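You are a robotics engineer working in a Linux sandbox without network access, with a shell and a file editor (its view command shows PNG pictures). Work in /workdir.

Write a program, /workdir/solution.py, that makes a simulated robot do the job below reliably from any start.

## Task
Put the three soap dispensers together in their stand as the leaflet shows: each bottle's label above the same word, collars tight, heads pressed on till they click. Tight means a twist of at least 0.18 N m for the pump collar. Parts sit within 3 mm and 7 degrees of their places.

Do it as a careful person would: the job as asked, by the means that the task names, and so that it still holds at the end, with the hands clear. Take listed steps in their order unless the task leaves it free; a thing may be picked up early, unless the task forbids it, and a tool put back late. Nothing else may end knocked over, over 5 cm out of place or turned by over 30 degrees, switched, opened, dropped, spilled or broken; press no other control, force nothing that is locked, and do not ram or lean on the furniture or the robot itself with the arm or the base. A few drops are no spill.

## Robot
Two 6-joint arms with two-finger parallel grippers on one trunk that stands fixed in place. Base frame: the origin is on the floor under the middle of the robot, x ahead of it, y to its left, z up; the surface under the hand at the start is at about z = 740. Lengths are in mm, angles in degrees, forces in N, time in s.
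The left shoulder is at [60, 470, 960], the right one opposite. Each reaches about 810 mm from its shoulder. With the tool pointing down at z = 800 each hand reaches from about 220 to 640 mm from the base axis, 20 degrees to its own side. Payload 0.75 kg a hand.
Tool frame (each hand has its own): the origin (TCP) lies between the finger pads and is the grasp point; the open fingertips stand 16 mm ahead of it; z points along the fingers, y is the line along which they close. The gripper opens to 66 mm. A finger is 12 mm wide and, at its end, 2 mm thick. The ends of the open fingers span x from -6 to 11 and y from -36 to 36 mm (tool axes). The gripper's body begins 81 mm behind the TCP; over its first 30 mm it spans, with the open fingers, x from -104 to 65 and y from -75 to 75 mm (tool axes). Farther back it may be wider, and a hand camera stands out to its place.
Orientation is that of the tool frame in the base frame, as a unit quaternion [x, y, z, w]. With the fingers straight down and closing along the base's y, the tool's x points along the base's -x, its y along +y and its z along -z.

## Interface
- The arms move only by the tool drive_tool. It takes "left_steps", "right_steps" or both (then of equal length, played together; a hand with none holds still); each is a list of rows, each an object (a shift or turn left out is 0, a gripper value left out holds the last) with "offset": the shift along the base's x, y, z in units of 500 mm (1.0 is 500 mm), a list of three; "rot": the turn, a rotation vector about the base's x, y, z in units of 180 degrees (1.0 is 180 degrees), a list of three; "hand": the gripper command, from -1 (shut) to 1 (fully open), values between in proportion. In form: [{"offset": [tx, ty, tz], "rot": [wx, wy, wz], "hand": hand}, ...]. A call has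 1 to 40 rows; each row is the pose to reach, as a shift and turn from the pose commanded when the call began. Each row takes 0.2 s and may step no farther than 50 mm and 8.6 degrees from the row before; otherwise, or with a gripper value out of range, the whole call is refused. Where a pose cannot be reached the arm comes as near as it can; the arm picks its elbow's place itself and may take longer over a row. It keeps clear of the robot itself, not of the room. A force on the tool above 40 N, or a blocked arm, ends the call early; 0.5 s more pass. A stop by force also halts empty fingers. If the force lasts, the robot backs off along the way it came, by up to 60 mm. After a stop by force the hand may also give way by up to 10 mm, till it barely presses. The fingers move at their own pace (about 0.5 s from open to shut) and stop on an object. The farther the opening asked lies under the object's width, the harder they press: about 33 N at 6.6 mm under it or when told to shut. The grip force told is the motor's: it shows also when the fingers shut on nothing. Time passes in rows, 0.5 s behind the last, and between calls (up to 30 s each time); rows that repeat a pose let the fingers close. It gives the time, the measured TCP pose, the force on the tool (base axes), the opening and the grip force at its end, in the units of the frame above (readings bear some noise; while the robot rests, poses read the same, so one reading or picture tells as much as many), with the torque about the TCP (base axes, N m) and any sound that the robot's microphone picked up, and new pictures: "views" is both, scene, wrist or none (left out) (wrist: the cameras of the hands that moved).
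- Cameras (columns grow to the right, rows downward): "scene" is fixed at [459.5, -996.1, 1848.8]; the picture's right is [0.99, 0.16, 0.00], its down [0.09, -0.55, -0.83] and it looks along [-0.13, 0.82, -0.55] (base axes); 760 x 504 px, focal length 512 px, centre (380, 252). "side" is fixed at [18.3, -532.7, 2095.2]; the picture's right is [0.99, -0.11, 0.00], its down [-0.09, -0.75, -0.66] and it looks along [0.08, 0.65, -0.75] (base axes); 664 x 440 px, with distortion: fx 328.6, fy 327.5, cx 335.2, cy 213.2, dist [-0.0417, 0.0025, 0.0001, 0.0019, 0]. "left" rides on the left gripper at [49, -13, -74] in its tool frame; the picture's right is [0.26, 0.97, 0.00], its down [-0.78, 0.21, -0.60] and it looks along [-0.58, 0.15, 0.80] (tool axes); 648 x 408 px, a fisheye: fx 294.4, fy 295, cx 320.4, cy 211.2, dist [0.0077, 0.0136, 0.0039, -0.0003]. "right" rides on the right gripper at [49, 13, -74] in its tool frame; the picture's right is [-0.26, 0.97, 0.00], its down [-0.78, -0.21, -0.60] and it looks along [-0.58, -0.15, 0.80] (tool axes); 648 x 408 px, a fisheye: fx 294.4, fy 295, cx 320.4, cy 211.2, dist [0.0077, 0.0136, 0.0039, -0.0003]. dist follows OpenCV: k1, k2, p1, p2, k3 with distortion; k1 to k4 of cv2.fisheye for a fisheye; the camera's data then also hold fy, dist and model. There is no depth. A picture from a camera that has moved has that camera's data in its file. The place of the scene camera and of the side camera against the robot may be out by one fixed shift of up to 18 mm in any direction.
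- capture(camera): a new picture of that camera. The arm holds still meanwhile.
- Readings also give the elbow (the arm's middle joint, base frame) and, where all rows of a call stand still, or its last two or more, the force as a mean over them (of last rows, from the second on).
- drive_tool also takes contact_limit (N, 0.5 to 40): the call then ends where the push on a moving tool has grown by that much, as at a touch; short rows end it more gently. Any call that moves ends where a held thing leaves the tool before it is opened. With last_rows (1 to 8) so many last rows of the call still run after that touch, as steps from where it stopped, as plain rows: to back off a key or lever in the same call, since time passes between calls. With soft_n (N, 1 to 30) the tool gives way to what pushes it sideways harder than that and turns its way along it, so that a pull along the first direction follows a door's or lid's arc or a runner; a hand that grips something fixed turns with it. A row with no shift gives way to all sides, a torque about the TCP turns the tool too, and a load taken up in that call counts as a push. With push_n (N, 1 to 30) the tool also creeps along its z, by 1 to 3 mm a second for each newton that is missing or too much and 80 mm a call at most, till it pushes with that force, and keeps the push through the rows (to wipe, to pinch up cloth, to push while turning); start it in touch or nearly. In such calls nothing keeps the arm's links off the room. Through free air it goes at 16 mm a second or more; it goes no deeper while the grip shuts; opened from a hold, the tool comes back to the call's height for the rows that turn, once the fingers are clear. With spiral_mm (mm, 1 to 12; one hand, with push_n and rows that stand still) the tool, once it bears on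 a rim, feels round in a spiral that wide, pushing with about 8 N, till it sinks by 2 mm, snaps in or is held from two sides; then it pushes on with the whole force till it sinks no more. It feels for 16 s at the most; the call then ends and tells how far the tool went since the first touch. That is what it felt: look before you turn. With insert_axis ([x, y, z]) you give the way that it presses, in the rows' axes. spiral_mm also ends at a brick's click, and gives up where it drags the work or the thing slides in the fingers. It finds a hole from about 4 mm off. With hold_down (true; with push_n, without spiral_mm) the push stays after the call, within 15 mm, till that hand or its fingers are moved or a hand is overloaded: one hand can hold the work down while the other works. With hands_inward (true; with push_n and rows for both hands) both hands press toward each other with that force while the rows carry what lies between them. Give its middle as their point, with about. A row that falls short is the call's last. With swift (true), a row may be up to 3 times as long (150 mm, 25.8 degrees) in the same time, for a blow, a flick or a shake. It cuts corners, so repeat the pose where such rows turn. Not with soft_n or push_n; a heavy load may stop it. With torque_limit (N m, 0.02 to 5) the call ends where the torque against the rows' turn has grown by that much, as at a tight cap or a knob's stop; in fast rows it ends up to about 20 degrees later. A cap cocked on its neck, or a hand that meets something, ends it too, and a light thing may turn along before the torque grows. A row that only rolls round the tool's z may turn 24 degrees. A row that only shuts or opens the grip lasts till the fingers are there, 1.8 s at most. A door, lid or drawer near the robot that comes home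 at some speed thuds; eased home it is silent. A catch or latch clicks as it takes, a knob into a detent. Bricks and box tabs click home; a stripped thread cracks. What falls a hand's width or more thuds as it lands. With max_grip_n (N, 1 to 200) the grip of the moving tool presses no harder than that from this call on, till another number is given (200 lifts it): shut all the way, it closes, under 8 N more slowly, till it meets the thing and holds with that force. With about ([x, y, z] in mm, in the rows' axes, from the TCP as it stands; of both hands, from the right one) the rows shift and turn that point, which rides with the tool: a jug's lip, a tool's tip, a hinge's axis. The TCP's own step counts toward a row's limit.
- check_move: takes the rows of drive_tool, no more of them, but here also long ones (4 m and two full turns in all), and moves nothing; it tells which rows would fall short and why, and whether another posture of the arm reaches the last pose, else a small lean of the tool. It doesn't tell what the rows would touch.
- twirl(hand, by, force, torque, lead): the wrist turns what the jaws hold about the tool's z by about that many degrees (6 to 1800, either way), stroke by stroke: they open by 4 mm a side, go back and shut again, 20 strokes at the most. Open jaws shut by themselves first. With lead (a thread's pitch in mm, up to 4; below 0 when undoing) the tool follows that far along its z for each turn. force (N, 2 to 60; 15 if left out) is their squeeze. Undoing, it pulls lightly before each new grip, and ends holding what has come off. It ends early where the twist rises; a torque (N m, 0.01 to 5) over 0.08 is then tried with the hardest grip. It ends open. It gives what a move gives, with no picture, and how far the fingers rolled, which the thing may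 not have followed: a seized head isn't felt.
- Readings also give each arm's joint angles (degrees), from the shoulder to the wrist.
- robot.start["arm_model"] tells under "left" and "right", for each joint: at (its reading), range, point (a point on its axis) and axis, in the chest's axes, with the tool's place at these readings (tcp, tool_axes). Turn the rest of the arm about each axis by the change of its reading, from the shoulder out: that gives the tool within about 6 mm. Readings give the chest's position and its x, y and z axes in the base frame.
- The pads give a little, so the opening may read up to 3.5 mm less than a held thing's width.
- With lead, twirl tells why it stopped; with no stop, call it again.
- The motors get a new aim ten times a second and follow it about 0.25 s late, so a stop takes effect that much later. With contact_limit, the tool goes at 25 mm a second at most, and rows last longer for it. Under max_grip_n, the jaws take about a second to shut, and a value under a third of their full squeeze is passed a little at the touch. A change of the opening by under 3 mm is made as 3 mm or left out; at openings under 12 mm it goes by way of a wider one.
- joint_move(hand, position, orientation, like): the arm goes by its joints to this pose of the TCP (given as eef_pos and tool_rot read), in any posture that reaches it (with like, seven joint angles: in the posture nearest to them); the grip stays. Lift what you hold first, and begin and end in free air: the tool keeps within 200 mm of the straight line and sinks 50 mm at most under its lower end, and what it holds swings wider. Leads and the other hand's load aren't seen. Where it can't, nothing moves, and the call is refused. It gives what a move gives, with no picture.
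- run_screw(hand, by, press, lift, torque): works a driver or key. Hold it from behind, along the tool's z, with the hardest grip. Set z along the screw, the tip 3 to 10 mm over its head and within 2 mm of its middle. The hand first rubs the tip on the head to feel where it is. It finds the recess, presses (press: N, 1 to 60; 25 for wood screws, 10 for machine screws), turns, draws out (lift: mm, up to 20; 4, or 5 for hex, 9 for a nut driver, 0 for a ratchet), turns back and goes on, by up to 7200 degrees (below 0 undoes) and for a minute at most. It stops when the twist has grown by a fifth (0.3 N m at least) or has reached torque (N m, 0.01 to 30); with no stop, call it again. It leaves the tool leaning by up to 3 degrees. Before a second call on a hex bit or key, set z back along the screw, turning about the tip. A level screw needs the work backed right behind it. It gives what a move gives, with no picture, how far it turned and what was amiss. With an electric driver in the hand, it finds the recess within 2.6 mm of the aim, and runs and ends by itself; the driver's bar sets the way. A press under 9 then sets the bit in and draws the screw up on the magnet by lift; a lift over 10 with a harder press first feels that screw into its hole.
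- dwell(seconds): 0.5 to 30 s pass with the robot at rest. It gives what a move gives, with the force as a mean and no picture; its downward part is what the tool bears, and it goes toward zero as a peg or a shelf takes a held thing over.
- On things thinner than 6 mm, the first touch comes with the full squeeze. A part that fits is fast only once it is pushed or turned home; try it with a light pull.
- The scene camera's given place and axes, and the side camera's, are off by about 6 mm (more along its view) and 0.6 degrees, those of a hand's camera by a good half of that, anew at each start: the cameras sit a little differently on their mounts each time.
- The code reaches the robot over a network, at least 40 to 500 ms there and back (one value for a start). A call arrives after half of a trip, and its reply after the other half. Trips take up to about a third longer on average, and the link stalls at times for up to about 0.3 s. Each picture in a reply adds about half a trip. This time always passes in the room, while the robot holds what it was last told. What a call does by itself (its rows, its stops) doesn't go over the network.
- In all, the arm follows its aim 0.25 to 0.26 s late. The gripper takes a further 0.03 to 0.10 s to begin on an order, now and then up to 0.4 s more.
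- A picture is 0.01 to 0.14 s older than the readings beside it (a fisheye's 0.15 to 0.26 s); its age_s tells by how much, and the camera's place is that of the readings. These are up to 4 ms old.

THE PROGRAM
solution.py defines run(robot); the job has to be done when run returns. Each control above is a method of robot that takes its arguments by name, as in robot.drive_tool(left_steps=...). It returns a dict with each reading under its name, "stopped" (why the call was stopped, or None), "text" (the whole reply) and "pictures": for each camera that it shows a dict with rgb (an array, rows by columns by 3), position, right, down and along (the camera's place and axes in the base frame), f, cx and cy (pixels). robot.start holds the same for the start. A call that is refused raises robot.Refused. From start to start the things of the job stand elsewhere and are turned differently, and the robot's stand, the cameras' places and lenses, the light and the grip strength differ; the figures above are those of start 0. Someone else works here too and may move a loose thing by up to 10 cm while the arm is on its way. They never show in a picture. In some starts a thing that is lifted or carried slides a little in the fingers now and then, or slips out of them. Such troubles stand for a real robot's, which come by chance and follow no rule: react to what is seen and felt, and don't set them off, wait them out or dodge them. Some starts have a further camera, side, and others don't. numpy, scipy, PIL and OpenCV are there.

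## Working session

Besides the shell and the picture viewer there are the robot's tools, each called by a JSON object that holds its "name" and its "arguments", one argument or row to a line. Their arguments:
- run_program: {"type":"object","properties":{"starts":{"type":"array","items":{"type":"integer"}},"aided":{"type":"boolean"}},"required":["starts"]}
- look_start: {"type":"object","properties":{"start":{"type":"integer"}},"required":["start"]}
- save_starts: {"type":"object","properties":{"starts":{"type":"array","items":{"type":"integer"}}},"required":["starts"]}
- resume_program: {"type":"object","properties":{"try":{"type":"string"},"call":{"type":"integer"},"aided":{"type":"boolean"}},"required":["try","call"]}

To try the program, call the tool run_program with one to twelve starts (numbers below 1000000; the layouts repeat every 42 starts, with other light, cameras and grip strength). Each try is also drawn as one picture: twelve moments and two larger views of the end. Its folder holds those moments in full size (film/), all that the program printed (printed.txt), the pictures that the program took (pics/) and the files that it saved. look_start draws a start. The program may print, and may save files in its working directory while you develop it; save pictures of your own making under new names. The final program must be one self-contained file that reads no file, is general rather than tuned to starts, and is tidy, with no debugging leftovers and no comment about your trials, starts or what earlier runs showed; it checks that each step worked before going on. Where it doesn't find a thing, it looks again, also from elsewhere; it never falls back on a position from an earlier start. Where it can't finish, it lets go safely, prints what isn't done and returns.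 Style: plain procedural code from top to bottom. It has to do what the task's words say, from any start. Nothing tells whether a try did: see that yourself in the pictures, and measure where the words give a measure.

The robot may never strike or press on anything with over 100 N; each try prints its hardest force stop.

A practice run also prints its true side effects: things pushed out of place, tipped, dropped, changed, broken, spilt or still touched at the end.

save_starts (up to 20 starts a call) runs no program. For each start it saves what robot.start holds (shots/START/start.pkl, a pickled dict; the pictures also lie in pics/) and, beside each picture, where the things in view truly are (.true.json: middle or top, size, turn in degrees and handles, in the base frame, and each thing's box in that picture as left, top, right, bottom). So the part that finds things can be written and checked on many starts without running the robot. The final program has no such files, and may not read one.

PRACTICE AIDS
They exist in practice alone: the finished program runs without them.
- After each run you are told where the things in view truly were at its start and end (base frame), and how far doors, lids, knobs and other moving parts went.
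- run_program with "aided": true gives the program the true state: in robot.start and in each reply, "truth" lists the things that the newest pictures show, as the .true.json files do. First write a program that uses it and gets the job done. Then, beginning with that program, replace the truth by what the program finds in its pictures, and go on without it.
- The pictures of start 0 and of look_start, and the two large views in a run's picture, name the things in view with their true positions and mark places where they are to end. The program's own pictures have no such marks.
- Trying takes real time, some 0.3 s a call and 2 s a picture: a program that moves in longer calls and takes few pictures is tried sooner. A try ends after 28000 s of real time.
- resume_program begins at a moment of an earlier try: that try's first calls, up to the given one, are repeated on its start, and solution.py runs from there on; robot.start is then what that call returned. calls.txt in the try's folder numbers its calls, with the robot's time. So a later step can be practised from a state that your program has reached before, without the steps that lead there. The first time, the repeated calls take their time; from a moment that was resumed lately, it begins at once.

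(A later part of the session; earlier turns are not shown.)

```bash
cd /workdir; cat src/c_camera.py src/d_shapes.py
```

```text
# ---------------------------------------------------------------- hand cameras and their calibration

# Corners of a finger (x, depth behind the pad, z in tool axes): at the tip, halfway up, at the knuckle, at the rail.
FINGER = np.array([[[-.83, -.12, 16], [8.45, 1.78, 16], [8.5, 0, 16], [-1, 2, 16]],
                   [[-17.57, 4.59, -30], [17.73, 21.69, -30], [20, 0, -30], [-12, 20, -30]],
                   [[-22, 5, -51], [32.5, 22, -51], [32, 3, -51], [-15, 22, -51]],
                   [[-12, 5, -62], [37, 22, -62], [36, 4, -62], [-12, 24, -62]],
                   [[-10, 5, -81], [28, 40, -81], [28, 5, -81], [-10, 40, -81]]])


def to_pixels(view, rays):
    """Fisheye projection of points in the camera's axes."""
    radius = np.hypot(rays[..., 0], rays[..., 1]) + 1e-9
    angle = np.arctan2(radius, rays[..., 2])
    k, a2 = view['dist'], angle * angle
    scale = angle * (1 + a2 * (k[0] + a2 * (k[1] + a2 * (k[2] + a2 * k[3])))) / radius
    return rays[..., :2] * scale[..., None] * view['focal'] + view['centre']


def to_rays(view, pixels):
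    xy = (pixels - view['centre']) / view['focal']
    bent = norm(xy) + 1e-9
    angle, k = bent, view['dist']
    for _ in range(6):
        a2 = angle * angle
        angle = bent / (1 + a2 * (k[0] + a2 * (k[1] + a2 * (k[2] + a2 * k[3]))))
    return np.concatenate([xy * (np.sin(angle) / bent)[..., None], np.cos(angle)[..., None]], -1)


def project(view, points):
    return to_pixels(view, (points - view['eye']) @ view['axes'])


def aim_view(view):
    """Where the camera truly stood, by the present calibration."""
    hand = view['hand']
    p, R = view['tool'] = forward(hand, view['q'] + S['offset'][hand])
    place, axes = S['mount'][hand]
    view['eye'] = p + R @ (place + S['shift'][hand])
    view['axes'] = R @ rot(S['lean'][hand]) @ axes
    view.pop('clear', None)


def keep_view(hand, picture):
    axes = Rotation.from_matrix(np.array([picture['right'], picture['down'], picture['along']]).T).as_matrix()
    p, R = forward(hand, S['q'][hand])
    if hand not in S['mount']:
        S['mount'][hand] = R.T @ (picture['position'] - p), R.T @ axes
    q = inverse(hand, p, axes @ S['mount'][hand][1].T)
    view = {'hand': hand, 'rgb': np.ascontiguousarray(picture['rgb'], np.uint8), 'gap': opening(hand),
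            'q': S['q'][hand] if q is None else q, 'dist': picture['dist'],
            'focal': np.array([picture['f'], picture['fy']]), 'centre': np.array([picture['cx'], picture['cy']])}
    aim_view(view)
    S['view'][hand] = view


def on_tool(view, points):
    return points @ view['tool'][1].T + view['tool'][0]


def clear_mask(view, margin):
    """1 where neither a finger nor the lens's rim is in the way."""
    hidden = np.zeros(view['rgb'].shape[:2], np.uint8)
    for side in (1, -1):
        corners = (FINGER + [0, view['gap'] / 2, 0]) * [1, side, 1]
        for low, high in zip(corners, corners[1:]):
            rings = np.linspace(low, high, 4)
            for pair in zip(rings, rings[1:]):
                pixels = project(view, on_tool(view, np.vstack(pair))).round().astype(np.int32)
                cv2.fillConvexPoly(hidden, cv2.convexHull(pixels), 1)
    rows, columns = np.indices(hidden.shape)
    hidden[np.hypot(columns - view['centre'][0], rows - view['centre'][1]) > 318] = 1
    return 1 - cv2.dilate(hidden, np.ones((2 * margin + 1, 2 * margin + 1), np.uint8))


def sample(image, pixels):
    """The picture between its pixels, at a table of places."""
    pixels = pixels.astype(np.float32)
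    return cv2.remap(image, pixels[..., 0], pixels[..., 1], cv2.INTER_LINEAR, borderMode=cv2.BORDER_REPLICATE)


def finger_misses(view, grey, span):
    """How far the fingers' outlines lie from where they are expected, and how the mount changes that."""
    lines = np.linspace(FINGER[0, :2], FINGER[1, :2], 15)[1:13].transpose(1, 0, 2) + [0, view['gap'] / 2, 0]
    points = on_tool(view, np.array([lines, lines * [1, -1, 1]]))
    pixels = project(view, points)
    normal = unit(np.gradient(pixels, axis=2))[..., ::-1] * [1, -1]
    normal *= np.sign(((pixels - pixels[:, ::-1]) * normal).sum((2, 3), keepdims=True))
    points, pixels, normal = points.reshape(-1, 3), pixels.reshape(-1, 2), normal.reshape(-1, 2)
    steps = np.arange(-span, span + .1, .25)
    slope = ndimage.gaussian_filter1d(sample(grey, pixels[:, None] + steps[:, None] * normal[:, None]), 4, order=1)
    changes = [-np.broadcast_to(axis, points.shape) for axis in view['tool'][1].T]
    changes += [np.radians(np.cross(points - view['eye'], axis)) for axis in view['tool'][1].T]
    effect = np.array([((project(view, points + .1 * change) - pixels) * normal).sum(1) * 10 for change in changes])
    seen = slope.max(1) > 1.5
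    return -steps[slope.argmax(1)][seen], effect.T[seen]


def matched_rays(views):
    """Rays to features that two pictures share."""
    sift = cv2.SIFT_create(nfeatures=1200, contrastThreshold=.015, enable_precise_upscale=True)
    rays, marks, found = [], [], []
    for view in views:
        keys, mark = sift.detectAndCompute(cv2.cvtColor(view['rgb'], cv2.COLOR_RGB2GRAY), 255 * clear_mask(view, 7))
        rays.append(to_rays(view, np.array([key.pt for key in keys]).reshape(-1, 2)))
        marks.append(np.sqrt(mark / mark.sum(1, keepdims=True)) if len(keys) > 10 else None)
    for i in range(len(views)):
        for j in range(i):
            if marks[i] is None or marks[j] is None:
                continue
            likeness = marks[i] @ marks[j].T
            own, best = np.arange(len(likeness)), likeness.argmax(1)
            first, mutual = likeness[own, best], likeness.argmax(0)[best] == own
            likeness[own, best] = 0
            good = mutual & (1 - first < .55 * (1 - likeness.max(1)))
            if good.sum() >= 10:
                found.append((np.full(good.sum(), i), np.full(good.sum(), j), rays[i][good], rays[j][best[good]]))
    return [np.concatenate(column) for column in zip(*found)]


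def calibrate(views, matches):
    """Joint offsets and camera mounts that make the shared rays meet."""
    first, second, rays_a, rays_b = matches
    prior = np.tile([1., .6, .6, 3.5, 2.5, 2.5, 3.5, 3.5, 3.5, .4, .4, .4], 2) ** -2.
    own = {hand: [view for view in views if view['hand'] == hand] for hand in HANDS}
    greys = {hand: np.mean([view['rgb'].mean(2, np.float32) for view in own[hand]], 0) for hand in HANDS}
    x = np.zeros(24)
    for width in (30, 20, 15, 10, 6, 4, 3, 2, 1.5, 1.2, 1, 1, .8, .7, .7, .7, None):
        for k, hand in enumerate(HANDS):
            S['offset'][hand], S['shift'][hand], S['lean'][hand] = np.split(x[12 * k:12 * k + 12], [6, 9])
        effect = np.zeros((len(views), 6, 24))
        for view, J in zip(views, effect):
            aim_view(view)
            hand, k = view['hand'], 12 * HANDS.index(view['hand'])
            J[:, k:k + 6] = jacobian(hand, view['q'] + S['offset'][hand], view['eye'])
            J[:3, k + 6:k + 9] = J[3:, k + 9:k + 12] = view['tool'][1]
        eyes, axes = np.array([v['eye'] for v in views]), np.array([v['axes'] for v in views])
        a, b = np.einsum('nij,nj->ni', axes[first], rays_a), np.einsum('nij,nj->ni', axes[second], rays_b)
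        base, normal = eyes[second] - eyes[first], np.cross(a, b)
        scale = 294 / np.sqrt(norm(np.cross(base, a)) ** 2 + norm(np.cross(base, b)) ** 2 + 400)
        miss = (normal * base).sum(1) * scale
        if width is None:
            return np.mean(abs(miss) < 1)
        turn_a, turn_b = np.radians(np.cross(a, np.cross(b, base))), np.radians(np.cross(b, np.cross(base, a)))
        G = (np.einsum('nk,nkm->nm', np.hstack([-normal, turn_a]), effect[first]) +
             np.einsum('nk,nkm->nm', np.hstack([normal, turn_b]), effect[second])) * scale[:, None]
        weight = .25 / (1 + (miss / width) ** 2) ** 2
        H, g = G.T @ (G * weight[:, None]) + np.diag(prior), G.T @ (weight * miss) + prior * x
        for k, hand in enumerate(HANDS if width < 2.5 else ()):
            miss, G = finger_misses(own[hand][0], greys[hand], 5 * width ** 2 + 2)
            weight, mount = 6 / (1 + (miss / width ** 3) ** 2), slice(12 * k + 6, 12 * k + 12)
            H[mount, mount] += G.T @ (G * weight[:, None])
            g[mount] += G.T @ (weight * miss)
        x = x - np.linalg.solve(H, g)


# ---------------------------------------------------------------- shapes, and fitting their outlines to pictures

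# A shape has rounds (radius, from z, to z) and bores about its z axis, blocks and pockets (middle, half sizes,
# corner radius). Its x axis is the way of the spout, the label or the stand's words.
PITCH = 90
SHAPES = {
    'seal': {'rounds': [(7.7, 0, 6.4), (12.1, 6.4, 9)], 'bores': [(6.3, 0, 9)]},
    'collar': {'rounds': [(17.1, 0, 18)], 'bores': [(6.5, 14.4, 18), (13.3, 0, 14.4)]},
    'spring': {'rounds': [(8.4, 0, 15.5)], 'bores': [(6.9, 0, 15.5)]},
    'head': {'rounds': [(11, 0, 13), (13, 13, 19.2), (11.1, 19.2, 21)], 'bores': [(4.5, 0, 10)],
             'blocks': [((24, 0, 16.1), (12.4, 3.9, 3.1), 1)]},
    'pump': {'rounds': [(2.4, -73.5, -25), (5.5, -25, 0), (11.8, 0, 1.8), (5.9, 1.8, 21), (3.8, 21, 30.5)]},
    'bottle': {'rounds': [(12.3, 88, 107)], 'bores': [(8.8, 60, 107)],
               'blocks': [((0, 0, 44.8), (24.9, 24.9, 44.8), 4)]},
    'stand': {'blocks': [((0, 0, 17), (39.7, 134.8, 17), 1)],
              'pockets': [((0, k * PITCH, 23), (26.5, 26.5, 11), 0) for k in (-1, 0, 1)]},
    'rack': {'blocks': [((0, 0, 3), (45, 95, 3), 1), ((0, 0, 43), (18, 85, 43), 1)]},
}


def skin_points(shape):
    """Points on the outer edges of a shape."""
    ring = np.array([rot_z(angle)[:, 0] for angle in range(0, 360, 30)])
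    points = [r * ring + z * UP for r, low, high in shape.get('rounds', ()) for z in (low, high)]
    points += [box_points(*np.transpose([np.subtract(middle, half), np.add(middle, half)]), step=45)
               for middle, half, _ in shape.get('blocks', ())]
    return np.vstack(points)


def box_points(*ranges, step=20):
    grid = np.meshgrid(*[np.linspace(low, high, int((high - low) / step) + 2) for low, high in ranges])
    return np.stack(grid, -1).reshape(-1, 3)


def new_thing(kind, p, R, **more):
    skin = skin_points(SHAPES[kind])
    middle = np.array([0, 0, (skin[:, 2].min() + skin[:, 2].max()) / 2])
    return dict(kind=kind, shape=SHAPES[kind], p=np.array(p, float), R=R, skin=skin, middle=middle,
                radius=norm(skin - middle).max(), spacing={'stand': 5, 'bottle': 2.5}.get(kind, 1.5),
                pivot=10 * UP if kind == 'pump' else middle, **more)


def box_distance(excess):
    return norm(np.maximum(excess, 0)) + np.minimum(excess.max(-1), 0)


def distance(shape, points):
    """Signed distance of points, given in the shape's own axes."""
    radius, z = norm(points[..., :2]), points[..., 2]

    def to_round(r, low, high, extra=0):
        return box_distance(np.stack([radius - r, abs(z - (low + high) / 2) - (high - low) / 2 - extra], -1))
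    solid = np.min([to_round(*part) for part in shape.get('rounds', ())] +
                   [box_distance(abs(points - middle) - half + corner) - corner
                    for middle, half, corner in shape.get('blocks', ())], 0)
    for bore in shape.get('bores', ()):
        solid = np.maximum(solid, -to_round(*bore, .6))
    for middle, half, _ in shape.get('pockets', ()):
        solid = np.maximum(solid, -box_distance(abs(points - middle) - half - [0, 0, .6]))
    return solid


def in_thing(thing, points):
    return (points - thing['p']) @ thing['R']


def on_thing(thing, points):
    return np.asarray(points, float) @ thing['R'].T + thing['p']


def outline(shape, eye, spacing):
    """Points and tangents of the edges that face an eye, all in the shape's own axes."""
    points, tangents = [], []

    def add_line(a, b):
        count = int(norm(b - a) / spacing + .6)
        points.append(a + np.outer((np.arange(count) + .5) / max(count, 1), b - a))
        tangents.append(np.tile(unit(b - a), (count, 1)))
    rounds, bores = shape.get('rounds', []), shape.get('bores', [])
    for r, low, high in rounds + bores:
        angle = np.linspace(0, 2 * np.pi, int(2 * np.pi * r / spacing) + 4, endpoint=False)
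        ring = np.stack([np.cos(angle), np.sin(angle), 0 * angle], 1)
        for z, out in ((low, -1), (high, 1)):
            rim = r * ring + z * UP
            if (r, low, high) in rounds:
                edge = distance(shape, rim + .8 * (ring + out * UP)) > .9
            else:
                edge = (distance(shape, rim + .5 * (ring + out * UP)) > -.2) & (abs(distance(shape, rim)) < .2)
            points.append(rim[edge])
            tangents.append(np.cross(UP, ring)[edge])
        if (r, low, high) in rounds and norm(eye[:2]) > r:
            for side in (1, -1):
                foot = rot_z(heading(eye) + side * np.degrees(np.arccos(r / norm(eye[:2]))))[:, 0] * r
                add_line(foot + low * UP, foot + high * UP)
    for middle, half, corner in shape.get('blocks', []) + shape.get('pockets', []):
        for along, u, v in (np.roll(np.eye(3), k, 0) for k in range(3)):
            for a, b in ((u, v), (u, -v), (-u, v), (-u, -v)):
                core = middle + (a + b) * (np.array(half) - corner)
                facing = [(eye - core) @ face > corner for face in (a, b)]
                normal = unit(a + b)
                if facing[0] != facing[1]:
                    normal = unit(np.cross(along, eye - core))
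                    normal *= np.sign(normal @ (a + b))
                if corner < 2 and (corner or (a + b)[2] > 0) or facing[0] != facing[1] and corner:
                    reach = along * (np.array(half) - corner)
                    add_line(core + corner * normal - reach, core + corner * normal + reach)
    points, tangents = np.vstack(points), np.vstack(tangents)
    toward = unit(eye - points)[:, None] * np.r_[0, .7:20:1.3, np.geomspace(21, 120, 14)][:, None]
    seen = distance(shape, points[:, None] + toward).min(1) > -.25
    return points[seen], tangents[seen]


def seen_outline(thing, view, covers=()):
    """A thing's edges in a picture: points, pixels and the edges' directions there (as doubled angles)."""
    eye = in_thing(thing, view['eye'])
    points, tangents = outline(thing['shape'], eye, thing['spacing'] * max(1, norm(eye) / 200))
    points, tangents = on_thing(thing, points), tangents @ thing['R'].T
    pixels = project(view, points)
    way = unit(project(view, points + .1 * tangents) - pixels)
    seen = is_clear(view, pixels)
    for cover in covers:
        sight = np.linspace(points + 2 * unit(view['eye'] - points), view['eye'], 50)
        seen &= distance(cover['shape'], in_thing(cover, sight)).min(0) > 1.5
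    doubled = np.stack([way[:, 1] ** 2 - way[:, 0] ** 2, -2 * way[:, 0] * way[:, 1]], 1)
    return points[seen], pixels[seen], doubled[seen]


def is_clear(view, pixels):
    if 'clear' not in view:
        view['clear'] = clear_mask(view, 3)
        view['clear'][[0, 1, 2, -3, -2, -1]] = view['clear'][:, [0, -1]] = 0
    height, width = view['clear'].shape
    return view['clear'][np.clip(pixels[..., 1], 0, height - 1).astype(int),
                         np.clip(pixels[..., 0], 0, width - 1).astype(int)] > 0


def edge_strength(view, pixels, doubled, blur):
    """0 to 1: how plainly the picture has an edge of the right direction at each pixel."""
    size, flat = view['rgb'].shape[1::-1], pixels.reshape(-1, 2)
    low = np.clip(flat.min(0) - 3 * blur - 3, 0, np.subtract(size, 8)).astype(int)
    high = np.clip(flat.max(0) + 3 * blur + 4, low + 8, size).astype(int)
    patch = cv2.GaussianBlur(view['rgb'][low[1]:high[1], low[0]:high[0]].astype(np.float32), (0, 0), blur)
    gx, gy = cv2.Sobel(patch, -1, 1, 0, scale=1 / 8), cv2.Sobel(patch, -1, 0, 1, scale=1 / 8)
    gain = (blur ** 2 + .6) / (cv2.blur(patch.mean(2), (15, 15)) + 30) ** 2
    field = np.dstack([(gx * gx - gy * gy).sum(2) * gain, 2 * (gx * gy).sum(2) * gain]).astype(np.float32)
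    strength = np.sqrt(np.maximum((sample(field, pixels - low) * doubled).sum(-1), 0))
    return strength / (strength + .08)


def fit(thing, views, spread, covers=(), rounds=7, axes=np.eye(3)):
    """Shift and turn a thing till its outline lies on the pictures' edges.

    The spread (mm and degrees, along and about the axes) is how far it may be off. Returns a copy with the mean strength of those edges as its score."""
    thing, spread = dict(thing), np.array(spread, float)
    random, cover, moved = np.random.default_rng(0), np.diag(spread ** 2), np.zeros(6)
    for step in range(rounds + 1):
        if step in (0, 2, 4):
            edges = [(view, *seen_outline(thing, view, covers)) for view in views]
            edges = [(view, in_thing(thing, points), doubled) for view, points, _, doubled in edges if len(points) > 5]
        if not edges:
            return dict(thing, score=0., count=0)
        tries = random.multivariate_normal(np.zeros(6), cover, 1 if step == rounds else 240 if step else 700)
        tries[0] = 0
        total, count = 0, 0
        pivot = on_thing(thing, thing['pivot'])
        for view, local, doubled in edges:
            points = on_thing(thing, local)
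            pixels = project(view, points)
            changes = [np.broadcast_to(axis, points.shape) for axis in axes.T]
            changes += [np.radians(np.cross(axis, points - pivot)) for axis in axes.T]
            effect = np.array([project(view, points + change) - pixels for change in changes])
            shifts = (tries @ effect.reshape(6, -1)).reshape(len(tries), -1, 2)
            blur = np.clip(.3 * shifts.std(0).mean(), .7, 3.5)
            total = total + edge_strength(view, pixels + shifts, doubled, blur).sum(1)
            count += len(points)
        if step == rounds:
            return dict(thing, score=float(total[0] / count), count=count)
        merit = total / count - .004 * (((moved + tries) / (spread + 1e-6)) ** 2).sum(1)
        best = tries[np.argsort(-merit)[:14]]
        change = best[:4].mean(0) if step else best[0]
        cover = .8 * (best - change).T @ (best - change) / len(best) + .1 * cover
        moved += change
        turn = rot(axes @ change[3:])
        thing['R'], thing['p'] = turn @ thing['R'], pivot + axes @ change[:3] + turn @ (thing['p'] - pivot)
```

```bash
cd /workdir; cat src/e_room.py src/f_plan.py exp/common.py exp/e4.py
```

```text
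# ---------------------------------------------------------------- keeping clear of the room

FINGER_POINTS = np.vstack([np.linspace(low, high, count, endpoint=False).reshape(-1, 3)
                           for low, high, count in zip(FINGER, FINGER[1:], (7, 2, 1, 2))])
PALM_POINTS = np.vstack([box_points((-28, 32), (-75, 75), (-111, -81), step=31),
                         box_points((-104, -50), (-25, 25), (-125, -81), step=45),
                         box_points((32, 65), (-30, 30), (-100, -70), step=35)])
ARM_RADIUS = 42
BOARD_THICKNESS = 12
WRIST_REACH = 598


def middle_of(thing):
    return on_thing(thing, thing['middle'])


def is_among(thing, things):
    return any(thing is other for other in things)


def standing_things(skip=()):
    return [thing for thing in S['things'] if not is_among(thing, [*skip, *S['held'].values()])]


def inside_board(points):
    """How far points lie inside the board's edges, seen from above."""
    board = S['board']
    return (board['half'] - abs(in_thing(board, points)[..., :2])).min(-1)


def ground_under(points, margin=0):
    return S['board']['p'][2] - BOARD_THICKNESS * (inside_board(points) < -margin)


def from_leaflets(points):
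    return (points - S['leaflets'][0]) @ S['leaflets'][1]


def from_things(points, things, radius=0.):
    """The least distance between some balls and the things or the leaflets, up to 30 mm."""
    radius = np.broadcast_to(radius, len(points))
    least = min(30, (from_leaflets(points) - radius).min())
    for thing in things:
        near = norm(points - middle_of(thing)) - radius < thing['radius'] + least
        if near.any():
            least = min(least, (distance(thing['shape'], in_thing(thing, points[near])) - radius[near]).min())
    return least


def hand_points(gap):
    finger = FINGER_POINTS + [0, gap / 2, 0]
    return np.vstack([finger, finger * [1, -1, 1], PALM_POINTS])


def clearance(hand, q, gap, things):
    """How far the arm stays above the ground, and from all else."""
    elbow, wrist, p, R, _ = links(hand, q + S['offset'][hand])
    points = hand_points(gap) @ R.T + p
    balls = np.vstack([np.linspace(p - 135 * R[:, 2], wrist, 3), np.linspace(wrist, elbow, 6)[1:]])
    radius = np.r_[np.zeros(len(points)), np.full(len(balls), ARM_RADIUS)]
    points = np.vstack([points, balls])
    return (points[:, 2] - radius - ground_under(points, 6)).min(), from_things(points, things, radius)


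def lifted(hand, q, level):
    """The same way of the tool with all that it carries above a level, drawn in from the leaflets and full stretch."""
    p, R = forward(hand, q + S['offset'][hand])
    points, load = hand_points(opening(hand)), S['held'][hand]
    if load is not None:
        points = np.vstack([points, on_thing(load['hold'], load['skin'])])
    points = points @ R.T + p
    rise = max(0, level - points[:, 2].min())
    p = p + rise * UP
    away = S['leaflets'][1] * [1, 1, 0]
    p = p + away / norm(away) ** 2 * np.clip(25 - from_leaflets(points + rise * UP).min(), 0, rise / 2)
    wrist = p - WRIST_TO_TCP * R[:, 2] - shoulder(hand)
    reach = max(WRIST_REACH, norm(wrist - rise * UP))
    p = p - unit(wrist * [1, 1, 0]) * max(0, norm(wrist[:2]) - np.sqrt(reach ** 2 - wrist[2] ** 2))
    higher = inverse(hand, p, R)
    return q if higher is None or rise == 0 else np.clip(higher - S['offset'][hand], JOINT_LOW, JOINT_HIGH)


def safe_level():
    return max(on_thing(thing, thing['skin'])[:, 2].max() for thing in standing_things()) + 22


def follow(hand, corners, speed=36, **options):
    """Along a row of close postures, at an even pace with a gentle start and end."""
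    corners = np.array([S['q'][hand], *corners])
    frames = [forward(hand, q) for q in corners]
    steps = [max(norm(a[0] - b[0]) / speed, norm(rotvec(a[1] @ b[1].T)) / 6.5, abs(turn).max() / 11, 1e-6)
             for a, b, turn in zip(frames, frames[1:], np.diff(corners, axis=0))]
    along = np.r_[0, np.cumsum(steps)]
    for count in range(1, 400):
        pace = np.minimum(1, np.minimum(.4 * np.arange(1, count + 1), .3 * np.arange(count, 0, -1)))
        if pace.sum() >= along[-1]:
            break
    marks = np.cumsum(pace) / pace.sum() * along[-1]
    path = list(np.transpose([np.interp(marks, along, column) for column in corners.T])) + [corners[-1]]
    while len(path) > 40:
        if drive({hand: path[:30]})['stopped']:
            return S['reply']
        path = path[30:]
    return drive({hand: path}, **options)


def rising(hand, q, level):
    low = forward(hand, q)[0][2] - 110
    return [lifted(hand, q, height) for height in np.linspace(min(low, level), level, 16)]


def rise(hand, **options):
    return follow(hand, rising(hand, S['q'][hand], safe_level()), **options)


def travel(hand, goal, **options):
    """Up over everything, across, and down to a posture."""
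    start, level = S['q'][hand], safe_level()
    across = [lifted(hand, q, level) for q in np.linspace(start, goal, 24)]
    return follow(hand, rising(hand, start, level) + across + rising(hand, goal, level)[::-1] + [goal], **options)


def park(hand):
    goal = joints_for(hand, np.array([270, -470. * SIDE[hand], 990]), tool_frame(-10 * SIDE[hand]))
    if abs(goal - S['q'][hand]).max() > 5:
        travel(hand, goal)


# ---------------------------------------------------------------- choosing how to hold a thing

# Width between the pads, height of the pads' contact on the thing, the fingertips' lead over that contact, squeeze.
GRIPS = {'bottle': (49.8, 76, 9, 200), 'seal': (24.2, 7.7, 3.2, 14), 'pump': (11.8, 12, 6, 200),
         'collar': (34.2, 11.5, 6.5, 200), 'spring': (16.8, 10.5, 5, 12), 'head': (26, 16, 6, 200)}
SPINS = range(-180, 180, 15)
TILTS = (0, 12, -12, 24, -24, 35, -35, 45, -45, 55)


def contact_on_tool(thing):
    return np.array([2.5, 0, 16 - GRIPS[thing['kind']][2]])


def contact_on_thing(thing):
    return GRIPS[thing['kind']][1] * UP


def wide_gap(thing):
    return min(66, GRIPS[thing['kind']][0] + 14)


def tilt_of(R):
    return np.degrees(np.arccos(np.clip(R[2, 2], -1, 1)))


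def grips_for(thing):
    """Tool axes, in the thing's axes, that close on its sides."""
    yaws = {'bottle': (0, 90, 180, -90), 'head': (0, 180, 20, -20, 160, -160, 40, -40, 140, -140)}
    tilts = TILTS + ((-55, 68, -68, 80, -80, 90, -90) if tilt_of(thing['R']) > 10 else ())
    return [tool_frame(yaw, tilt) for tilt in tilts for yaw in yaws.get(thing['kind'], SPINS)]


def pose_cost(hand, p, R, point, gap, things, lift):
    """How awkward it is to come down to a pose of the tool from this far above it; infinite where that can't be."""
    postures = [joints_for(hand, p + height * UP, R, point, 2) for height in (0, lift)]
    if any(q is None for q in postures):
        return np.inf
    above, beside = clearance(hand, postures[0], gap, things)
    if above < 1.5 or beside < 2:
        return np.inf
    beside = min(beside, clearance(hand, np.mean(postures, 0), gap, things)[1])
    tight = np.minimum(postures - JOINT_LOW, JOINT_HIGH - postures).min(0)
    return np.inf if beside < 2 else (3 * max(0, 12 - beside) + np.maximum(0, 14 - tight).sum() +
                                      max(0, 60 - postures[0][2]) + abs(postures[0][[3, 5]]).sum() / 40)


def plan_transfer(thing, goals, hands=HANDS, around=(), lift=45):
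    """The cheapest hand, grip and goal for moving a thing to one of some poses. Around: what it is to sit in."""
    point, gap = contact_on_tool(thing), wide_gap(thing)
    others = standing_things([thing])
    drawn_out = 85 if thing['kind'] == 'pump' and tilt_of(thing['R']) < 10 else 45
    beside = [other for other in others if not is_among(other, around)]
    options = []
    for hand in hands:
        for grip in grips_for(thing):
            for p, R in goals:
                options.append((.5 * tilt_of(-thing['R'] @ grip) + tilt_of(-R @ grip), hand, grip, p, R))
    known, best = {}, {'cost': np.inf}

    def cost_at(hand, p, R, grip, things, lift):
        key = hand, lift, np.round(p).tobytes(), (np.round(R @ grip, 2) + 0.).tobytes()
        if key not in known:
            known[key] = pose_cost(hand, p + R @ contact_on_thing(thing), R @ grip, point, gap, things, lift)
        return known[key]
    for cost, hand, grip, p, R in sorted(options, key=lambda option: option[0]):
        if cost > best['cost']:
            break
        if thing['kind'] == 'pump' and grip[2, 0] < -.45:
            cost += 40
        cost += cost_at(hand, thing['p'], thing['R'], grip, others, drawn_out)
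        if cost < best['cost']:
            cost += cost_at(hand, p, R, grip, beside, lift)
        if cost < best['cost']:
            best = {'cost': cost, 'hand': hand, 'grip': grip, 'p': p, 'R': R}
    return best
SURVEY=[((330,230,1000,-10,-5),(330,-160,1000,10,-5)),
((320,430,1000,0,-5),(320,0,1000,0,-5)),
((340,620,1000,15,0),(430,-50,990,85,5)),
((520,660,990,-60,0),(480,-150,990,5,10)),
((500,520,990,85,-5),(480,-250,990,80,0)),
((500,420,990,0,0),(470,-350,990,20,0)),
((490,300,990,80,0),(330,-400,1000,0,-5)),
((480,200,990,-15,10),(450,-280,990,-75,0)),
((430,130,990,-85,0),(380,-330,960,30,25)),
((330,60,1000,-10,0),(400,-330,960,-20,20))]
KIND={'seal':'seal','collar':'collar','spring':'spring','head':'head','soap':'pump','bottle':'bottle','stand':'stand','board':'rack'}
def from_truth(t):
    k=[v for n,v in KIND.items() if n in t['name']][0]; p=np.array(t['centre'],float); p[2]=t['foot_top_z'][0] if k!='pump' else t['foot_top_z'][1]-31
    yaw=(t['yaw'] or 0)-90 if k in('stand','bottle','head') else 0
    if k=='head': p-=rot_z(yaw)@[11.7,0,0]
    return new_thing(k,p,rot_z(yaw),name=t['name'].split()[0],tilted=bool(t.get('tilt')))
def log(*a):
    with open('dev.txt','a') as f: print('%d %.0fs'%(S['robot'].n,S['reply']['clock']),*a,file=f)
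def begin(robot):
    robot=Logged(robot)
    S.update({k:{} for k in ('q','mount','view')}); S['robot']=robot; S['held']=dict.fromkeys(HANDS)
    for k,n in (('offset',6),('slack',6),('shift',3),('lean',3)): S[k]={h:np.zeros(n) for h in HANDS}
    take(robot.start); V=list(S['view'].values()); T={}
    for pr in SURVEY:
        swing({h:joints_for(h,np.array(v[:3],float),tool_frame(*v[3:]),np.zeros(3)) for h,v in zip(HANDS,pr)},views='wrist'); V+=S['view'].values()
        for t in robot.truth or []:
            if 'leaflet' not in t['name']: T[t['name'],tuple(t['centre'])]=t
    calibrate(V,matched_rays(V)); S['T']=list(T.values()); S['survey']=V
    robot.note('cal',{k:S[k] for k in ('offset','shift','lean','mount')})
    th=[from_truth(t) for t in S['T'] if 'board' not in t['name']]
    def near(t): return sorted(V,key=lambda v:norm(v['eye']-t['p'])+1000*(not is_clear(v,project(v,middle_of(t)))))[:5]
    d=np.median([fit(t,near(t),[6,3,2,0,0,0])['p']-t['p'] for t in th if t['kind'] in('collar','seal','head')],0); S['d']=d
    S['things']=[]
    for t in th:
        t['p']=t['p']+d; S['things'].append(t if t['tilted'] else fit(t,near(t),[1.5,1.5,1,0,0,2*(t['kind'] in('stand','bottle','head'))]))
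    P=sorted([t for t in S['things'] if t['kind']=='pump'],key=lambda t:t['p'][1])
    S['things'].append(new_thing('rack',P[1]['p']-86*UP,rot_z(heading(P[2]['p']-P[0]['p'])-90),name='rack',tilted=False))
    S['board']=dict(p=np.array([P[1]['p'][0]-95,200,752+d[2]]),R=np.eye(3),half=np.array([185,700]))
    S['leaflets']=np.array([P[1]['p'][0]+112,0,740]),np.array([-.866,0,.5])
    log('shift',d)
    return robot
def truth_of(t):
    c=[u for u in S['robot'].truth or [] if 'leaflet' not in u['name'] and from_truth(u)['kind']==t['kind']]
    if not c: return None
    u=min(c,key=lambda u:norm(from_truth(u)['p']+S['d']-t['p'])); return u['centre'][:2],u['yaw'],u['tilt'] or 0,u['foot_top_z']
def extra(o): return [l for l in o['text'].splitlines() if not l.startswith(('left_','right_','clock','chest','left joints','right joints','stops so far'))]
def spy(hand,c):
    """the other hand's camera looks at c"""
    h=OTHER[hand]; best=None
    for dist in (120,150,190,240,300):
      for tilt in (55,70,85):
        for yaw in range(-90,91,15):
            R=tool_frame(yaw,tilt); a=np.array([20,0,dist]); q=joints_for(h,c,R,a,3)
            if q is None or min(clearance(h,q,66,S['things']))<15: continue
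            mine=np.vstack([hand_points(66)@pose(hand)[1].T+pose(hand)[0],np.linspace(*links(hand,S['q'][hand])[:2],6)]); f=forward(h,q); P=hand_points(66)@f[1].T+f[0]
            m=min(norm(mine[:,None]-P[None]).min(),norm(P[:,:2]-c[:2]).min()-40)
            if m>50 and (best is None or m>best[0]): best=m,q
      if best: travel(h,best[1]); return True
def snap(hand,tag):
    h=OTHER[hand]; o=S['robot'].capture(camera=h); S['robot'].note('spy',(tag,h,S['q'][h].copy(),place_of(hand)))
def in_world(t,hand):
    p,R=pose(hand); t['p'],t['R']=p+R@t['hold']['p'],R@t['hold']['R']
def keep_hold(t,p,R): t['hold']=dict(p=R.T@(t['p']-p),R=R.T@t['R'])
def pick(t,plan):
    h=plan['hand']; park(OTHER[h]); pt=contact_on_tool(t); k=t['kind']
    R=t['R']@plan['grip']; c=on_thing(t,contact_on_thing(t))
    travel(h,joints_for(h,c+45*UP,R,pt),gap=66,views='wrist'); cov=[u for u in S['things'] if u['kind']=='rack']
    f=fit(t,[S['view'][h]],[2,2,.7,0,0,2*(k in('bottle','head'))],cov); log('look',k,h,'tilt %.0f'%tilt_of(-R),f['p']-t['p'],'%.2f'%f['score']); t.update(f)
    if f['score']<.4: raise Trouble('lost '+k)
    R=t['R']@plan['grip']; c=on_thing(t,contact_on_thing(t))
    slide(h,c+(2 if k=='seal' else 1)*UP,R,pt,speed=15,gap=wide_gap(t)); n=S['robot'].n; settle(h,c,R,pt,1.5,1 if k=='seal' else 2); log('settle',S['robot'].n-n,place_of(h,pt)-c)
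    o=hold_still(h,0,max_grip_n=GRIPS[k][3]); log('grip',opening(h),o[h+'_grip_force'],extra(o))
    if opening(h)<GRIPS[k][0]-5:
        slide(h,place_of(h)+120*UP,pose(h)[1],gap=66,views='wrist'); u=min([from_truth(u) for u in S['robot'].truth if from_truth(u)['kind']==k and min(norm(from_truth(u)['p']-w['p']) for w in S['things'])>20],key=lambda u:norm(u['p']-t['p']),default=None)
        if u is None: raise Trouble('gone')
        t.update(p=u['p']+S['d'],R=u['R']); t.update(fit(t,[S['view'][h]],[4,4,.5,0,0,2])); plan.update(plan_transfer(t,[(plan['p'],plan['R']@rot_z(s)) for s in (SPINS if k not in('bottle','head') else [0])],around=[u for u in S['things'] if u.get('placed') or u['kind']=='stand'])); return pick(t,plan)
    keep_hold(t,*pose(h)); t['hold']['p'][1]-=(t['hold']['p']+t['hold']['R']@contact_on_thing(t))[1]; S['held'][h]=t
    if k=='pump': slide(h,place_of(h,pt)+85*UP,pose(h)[1],pt,speed=20)
def refit(t,h):
    v=S['view'][h]; in_world(t,h); t['pivot']=contact_on_thing(t); f=fit(t,[v],[1.5,.5,.7,.5,.5 if t['kind']=='seal' else 1.5,1],axes=v['tool'][1]); old=t['hold']; t.update(f); keep_hold(t,*v['tool'])
    log('in hand',t['hold']['p']-old['p'],rotvec(t['hold']['R']@old['R'].T),'%.2f %d'%(f['score'],f['count']),truth_of(t)); S['robot'].note('held',(h,dict(t)))
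def put(t,plan,target,stages):
    """stages: (height of the origin over its goal, level of the critical point on the part, tolerance)"""
    h=plan['hand']; k=t['kind']; gp,gR=plan['p'],plan['R']; R=gR@t['hold']['R'].T; pt=t['hold']['p']
    side=-unit(R[:,0]*[1,1,0])*{'pump':0,'bottle':30}.get(k,24)
    top={'pump':88,'collar':58,'bottle':38,'seal':21,'spring':40,'head':25}[k]; p=gp+top*UP; q=joints_for(h,p+side,R,pt)
    if q is None: q=joints_for(h,p,R,pt)
    travel(h,q,views='wrist')
    if S['reply']['stopped']: log(extra(S['reply']),truth_of(t)); raise Trouble('dropped')
    refit(t,h)
    f=fit(target,[S['view'][h]],[1.2,1.2,1.2,0,0,.3*(target['kind'] in('stand','bottle'))],[t]+[u for u in S['things'] if u.get('placed') and u is not target]); dd=f['p']-target['p']; log('target',target['kind'],dd,'%.2f %d'%(f['score'],f['count'])); S['robot'].note('target',(h,dict(f)))
    if f['score']>.35 and f['count']>25: target.update(f); gp=gp+dd
    if k!='bottle': gp=target['p']+{'seal':100.6,'pump':9,'collar':-11.6,'spring':18,'head':33.5}[k]*UP
    R=gR@t['hold']['R'].T
    slide(h,gp+top*UP,R,t['hold']['p'],speed=12); log(' across',place_of(h,t['hold']['p'])-gp-top*UP,'elbow %.0f'%S['q'][h][2])
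    for height,level,tol in stages:
        pt=t['hold']['p']+t['hold']['R']@(level*UP); p=gp+(height+level)*UP
        o=slide(h,p,R,pt,speed=10 if tol else 6,bearing=not tol); e=place_of(h,pt)-p; n=S['robot'].n
        if tol: settle(h,p,R,pt,tol,1.8,4)
        log(' stage',height,e,S['robot'].n-n,place_of(h,pt)-p,S['reply'][h+'_ft_force'],S['slack'][h],extra(o))
    if k=='head':
        pt=t['hold']['p']+t['hold']['R']@(16*UP)
        for F in (4,8,12,16,20,25,30):
            o=bear_down(h,F,pt,1,views='wrist'); in_world(t,h); log(' press',F,t['p']-gp,o[h+'_ft_force'],extra(o),truth_of(t))
            if 'heard' in o['text'] or o['stopped']: break
    t['p'],t['R']=gp,gR
def let_go(t,h):
    o=hold_still(h,GRIPS[t['kind']][0]+(4.5 if t['kind']!='bottle' else 9)); S['held'][h]=None; t['placed']=True; slide(h,place_of(h)+38*UP,pose(h)[1],speed=15,gap=66,late=True,views='wrist')
    f=fit(t,[S['view'][h]],[1.5,1.5,3,3,3,2*(t['kind'] in('bottle','head'))],[u for u in S['things'] if u.get('placed') and u is not t and t['kind']!='spring']+[u for u in S['things'] if u['kind']=='stand'])
    log('RELEASED',t['kind'],truth_of(t),'seen',f['p']-t['p'],'%.1f %.2f'%(tilt_of(f['R']),f['score']),extra(o)); S['robot'].note('released',(h,dict(t)))
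    if t['kind']=='bottle': t.update(fit(t,[S['view'][h]],[1.5,1.5,2,0,0,2]))
    elif t['kind']!='collar' and f['score']>.5: t['p']=f['p']
    if truth_of(t) and truth_of(t)[2]>5: raise Trouble('failed '+t['kind'])
def best_for(kind,p,R,around,lift,name=None):
    goals=[(p,R@rot_z(s)) for s in (SPINS if kind not in('bottle','head') else [0])]
    C=[(plan_transfer(t,goals,around=around,lift=lift),t) for t in S['things'] if t['kind']==kind and not t['tilted'] and not t.get('placed')]
    plan,t=min(C,key=lambda c:c[0]['cost']+(140 if c[0].get('hand')=='right' else 0))
    if plan['cost']==np.inf: raise Trouble('no plan '+kind)
    return t,plan
def twist(t,b,variant):
    park('right'); h='left'; s=SIDE[h]; pt=np.array([0,0,16.]); total=0
    def spot(): return np.r_[t['p'][:2],b['p'][2]+104+2.5-total/120]
    def upright(): return tool_frame(heading(-pose(h)[1][:,0]))
    def tt(): u,w=truth_of(t),truth_of(b); return u,w and w[:3]
    c=spot(); q=joints_for(h,c+38*UP,tool_frame(heading(c-shoulder(h))),pt,-5)
    if q is None: raise Trouble('no reach to twist')
    travel(h,np.r_[q[:5],-s*160],gap=48,views='wrist'); log(' over',S['q'][h],tt()); slide(h,c,upright(),pt,speed=12); settle(h,c,upright(),pt,1,2.5,3)
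    for stroke in range(2):
        hold_still(h,0,max_grip_n=15); log(' grip',opening(h),place_of(h,pt)-spot())
        q0=S['q'][h][5]; o=roll(h,322,torque_limit=.15,views='wrist'); total+=s*(S['q'][h][5]-q0)
        log(' roll %.0f'%total,place_of(h,pt)-spot(),o[h+'_wrist_torque'],o[h+'_ft_force'],extra(o),tt())
        hold_still(h,42); roll(h,-s*S['q'][h][5]-(160 if stroke==0 else 80))
        if stroke: pt=np.array([3.*(variant>0),0,16])
        n=S['robot'].n; settle(h,spot(),upright(),pt,1,2.5,3); log(' settle',S['robot'].n-n)
    hold_still(h,0,max_grip_n=200); log(' grip',opening(h),S['reply'][h+'_grip_force'],place_of(h,pt)-spot())
    q0=S['q'][h][5]; o=roll(h,700-total,step=10,torque_limit=.15,views='wrist'); total+=s*(S['q'][h][5]-q0); base=o[h+'_wrist_torque'][2]
    log(' roll %.0f'%total,place_of(h,pt)-spot(),o[h+'_wrist_torque'],S['slack'][h][5],extra(o),tt())
    for i in range(22):
        q0=S['q'][h][5]; o=roll(h,3,step=1.6,views='wrist') if variant<2 else roll(h,70,step=2,torque_limit=.2,views='wrist'); total+=s*(S['q'][h][5]-q0)
        log(' tighten %.1f'%total,'slack %.2f'%S['slack'][h][5],o[h+'_wrist_torque'],opening(h),extra(o),tt())
        if o['stopped'] or o[h+'_wrist_torque'][2]-base>.3 or variant==2: break
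    if variant==2:
        for i in range(4):
            q0=S['q'][h][5]; o=roll(h,2,step=1.1,views='wrist'); total+=s*(S['q'][h][5]-q0)
            log(' more %.1f'%total,'slack %.2f'%S['slack'][h][5],o[h+'_wrist_torque'],opening(h),extra(o),tt())
            if o[h+'_wrist_torque'][2]-base>.25: break
    hold_still(h,42); roll(h,-s*S['q'][h][5]); slide(h,place_of(h)+45*UP,pose(h)[1],speed=15,gap=66,late=True,views='wrist'); t['p'][2]=b['p'][2]+98; f=fit(t,[S['view'][h]],[1,1,2,0,0,0]); log('TWISTED',tt(),f['p']-t['p'],f['score']); t['p']=f['p']; S['robot'].note('released',(h,dict(t)))
    if truth_of(t)[2]>5: raise Trouble('tilted')
def run(robot):
    try: work(begin(robot))
    except Trouble as e: print(e)
def work(robot):
    park('right'); variant=int(abs(robot.start['left_eef_pos'][0])*10+abs(robot.start['right_eef_pos'][2])*10)%3; log('variant',variant)
    st=[t for t in S['things'] if t['kind']=='stand'][0]
    P=min([on_thing(st,[0,k*PITCH,12]) for k in (-1,0,1)],key=lambda p:norm(p-shoulder('right'))+1000*(norm((p-shoulder('left'))[:2])>505))
    b,plan=best_for('bottle',P,st['R'],[st],70); pick(b,plan); put(b,plan,st,[(26,0,.9),(2,0,0)]); let_go(b,plan['hand'])
    stack=[b]
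    for kind,z,stages,lift in (('seal',100.6,[(9.5,0,.7),(3.2,0,0)],35),('pump',109.6,[(78,-73,2.5),(29,-25,.8),(2,-25,0)],95),('collar',98,[(32,15,1.5),(21.5,15,.6),(7,15,0)],70),('spring',116,[(28,0,1.2),(18,0,.8),(3,0,0)],50),('head',131.5,[(13,0,.7),(5,0,0)],45)):
        t,plan=best_for(kind,b['p']+z*UP,st['R'],stack,lift)
        pick(t,plan); h=plan['hand']
        put(t,plan,stack[{'seal':0,'pump':1,'collar':2}.get(kind,3)],stages)
        let_go(t,h); stack.append(t)
        if kind=='collar': twist(t,b,variant)
    rise(h)
```

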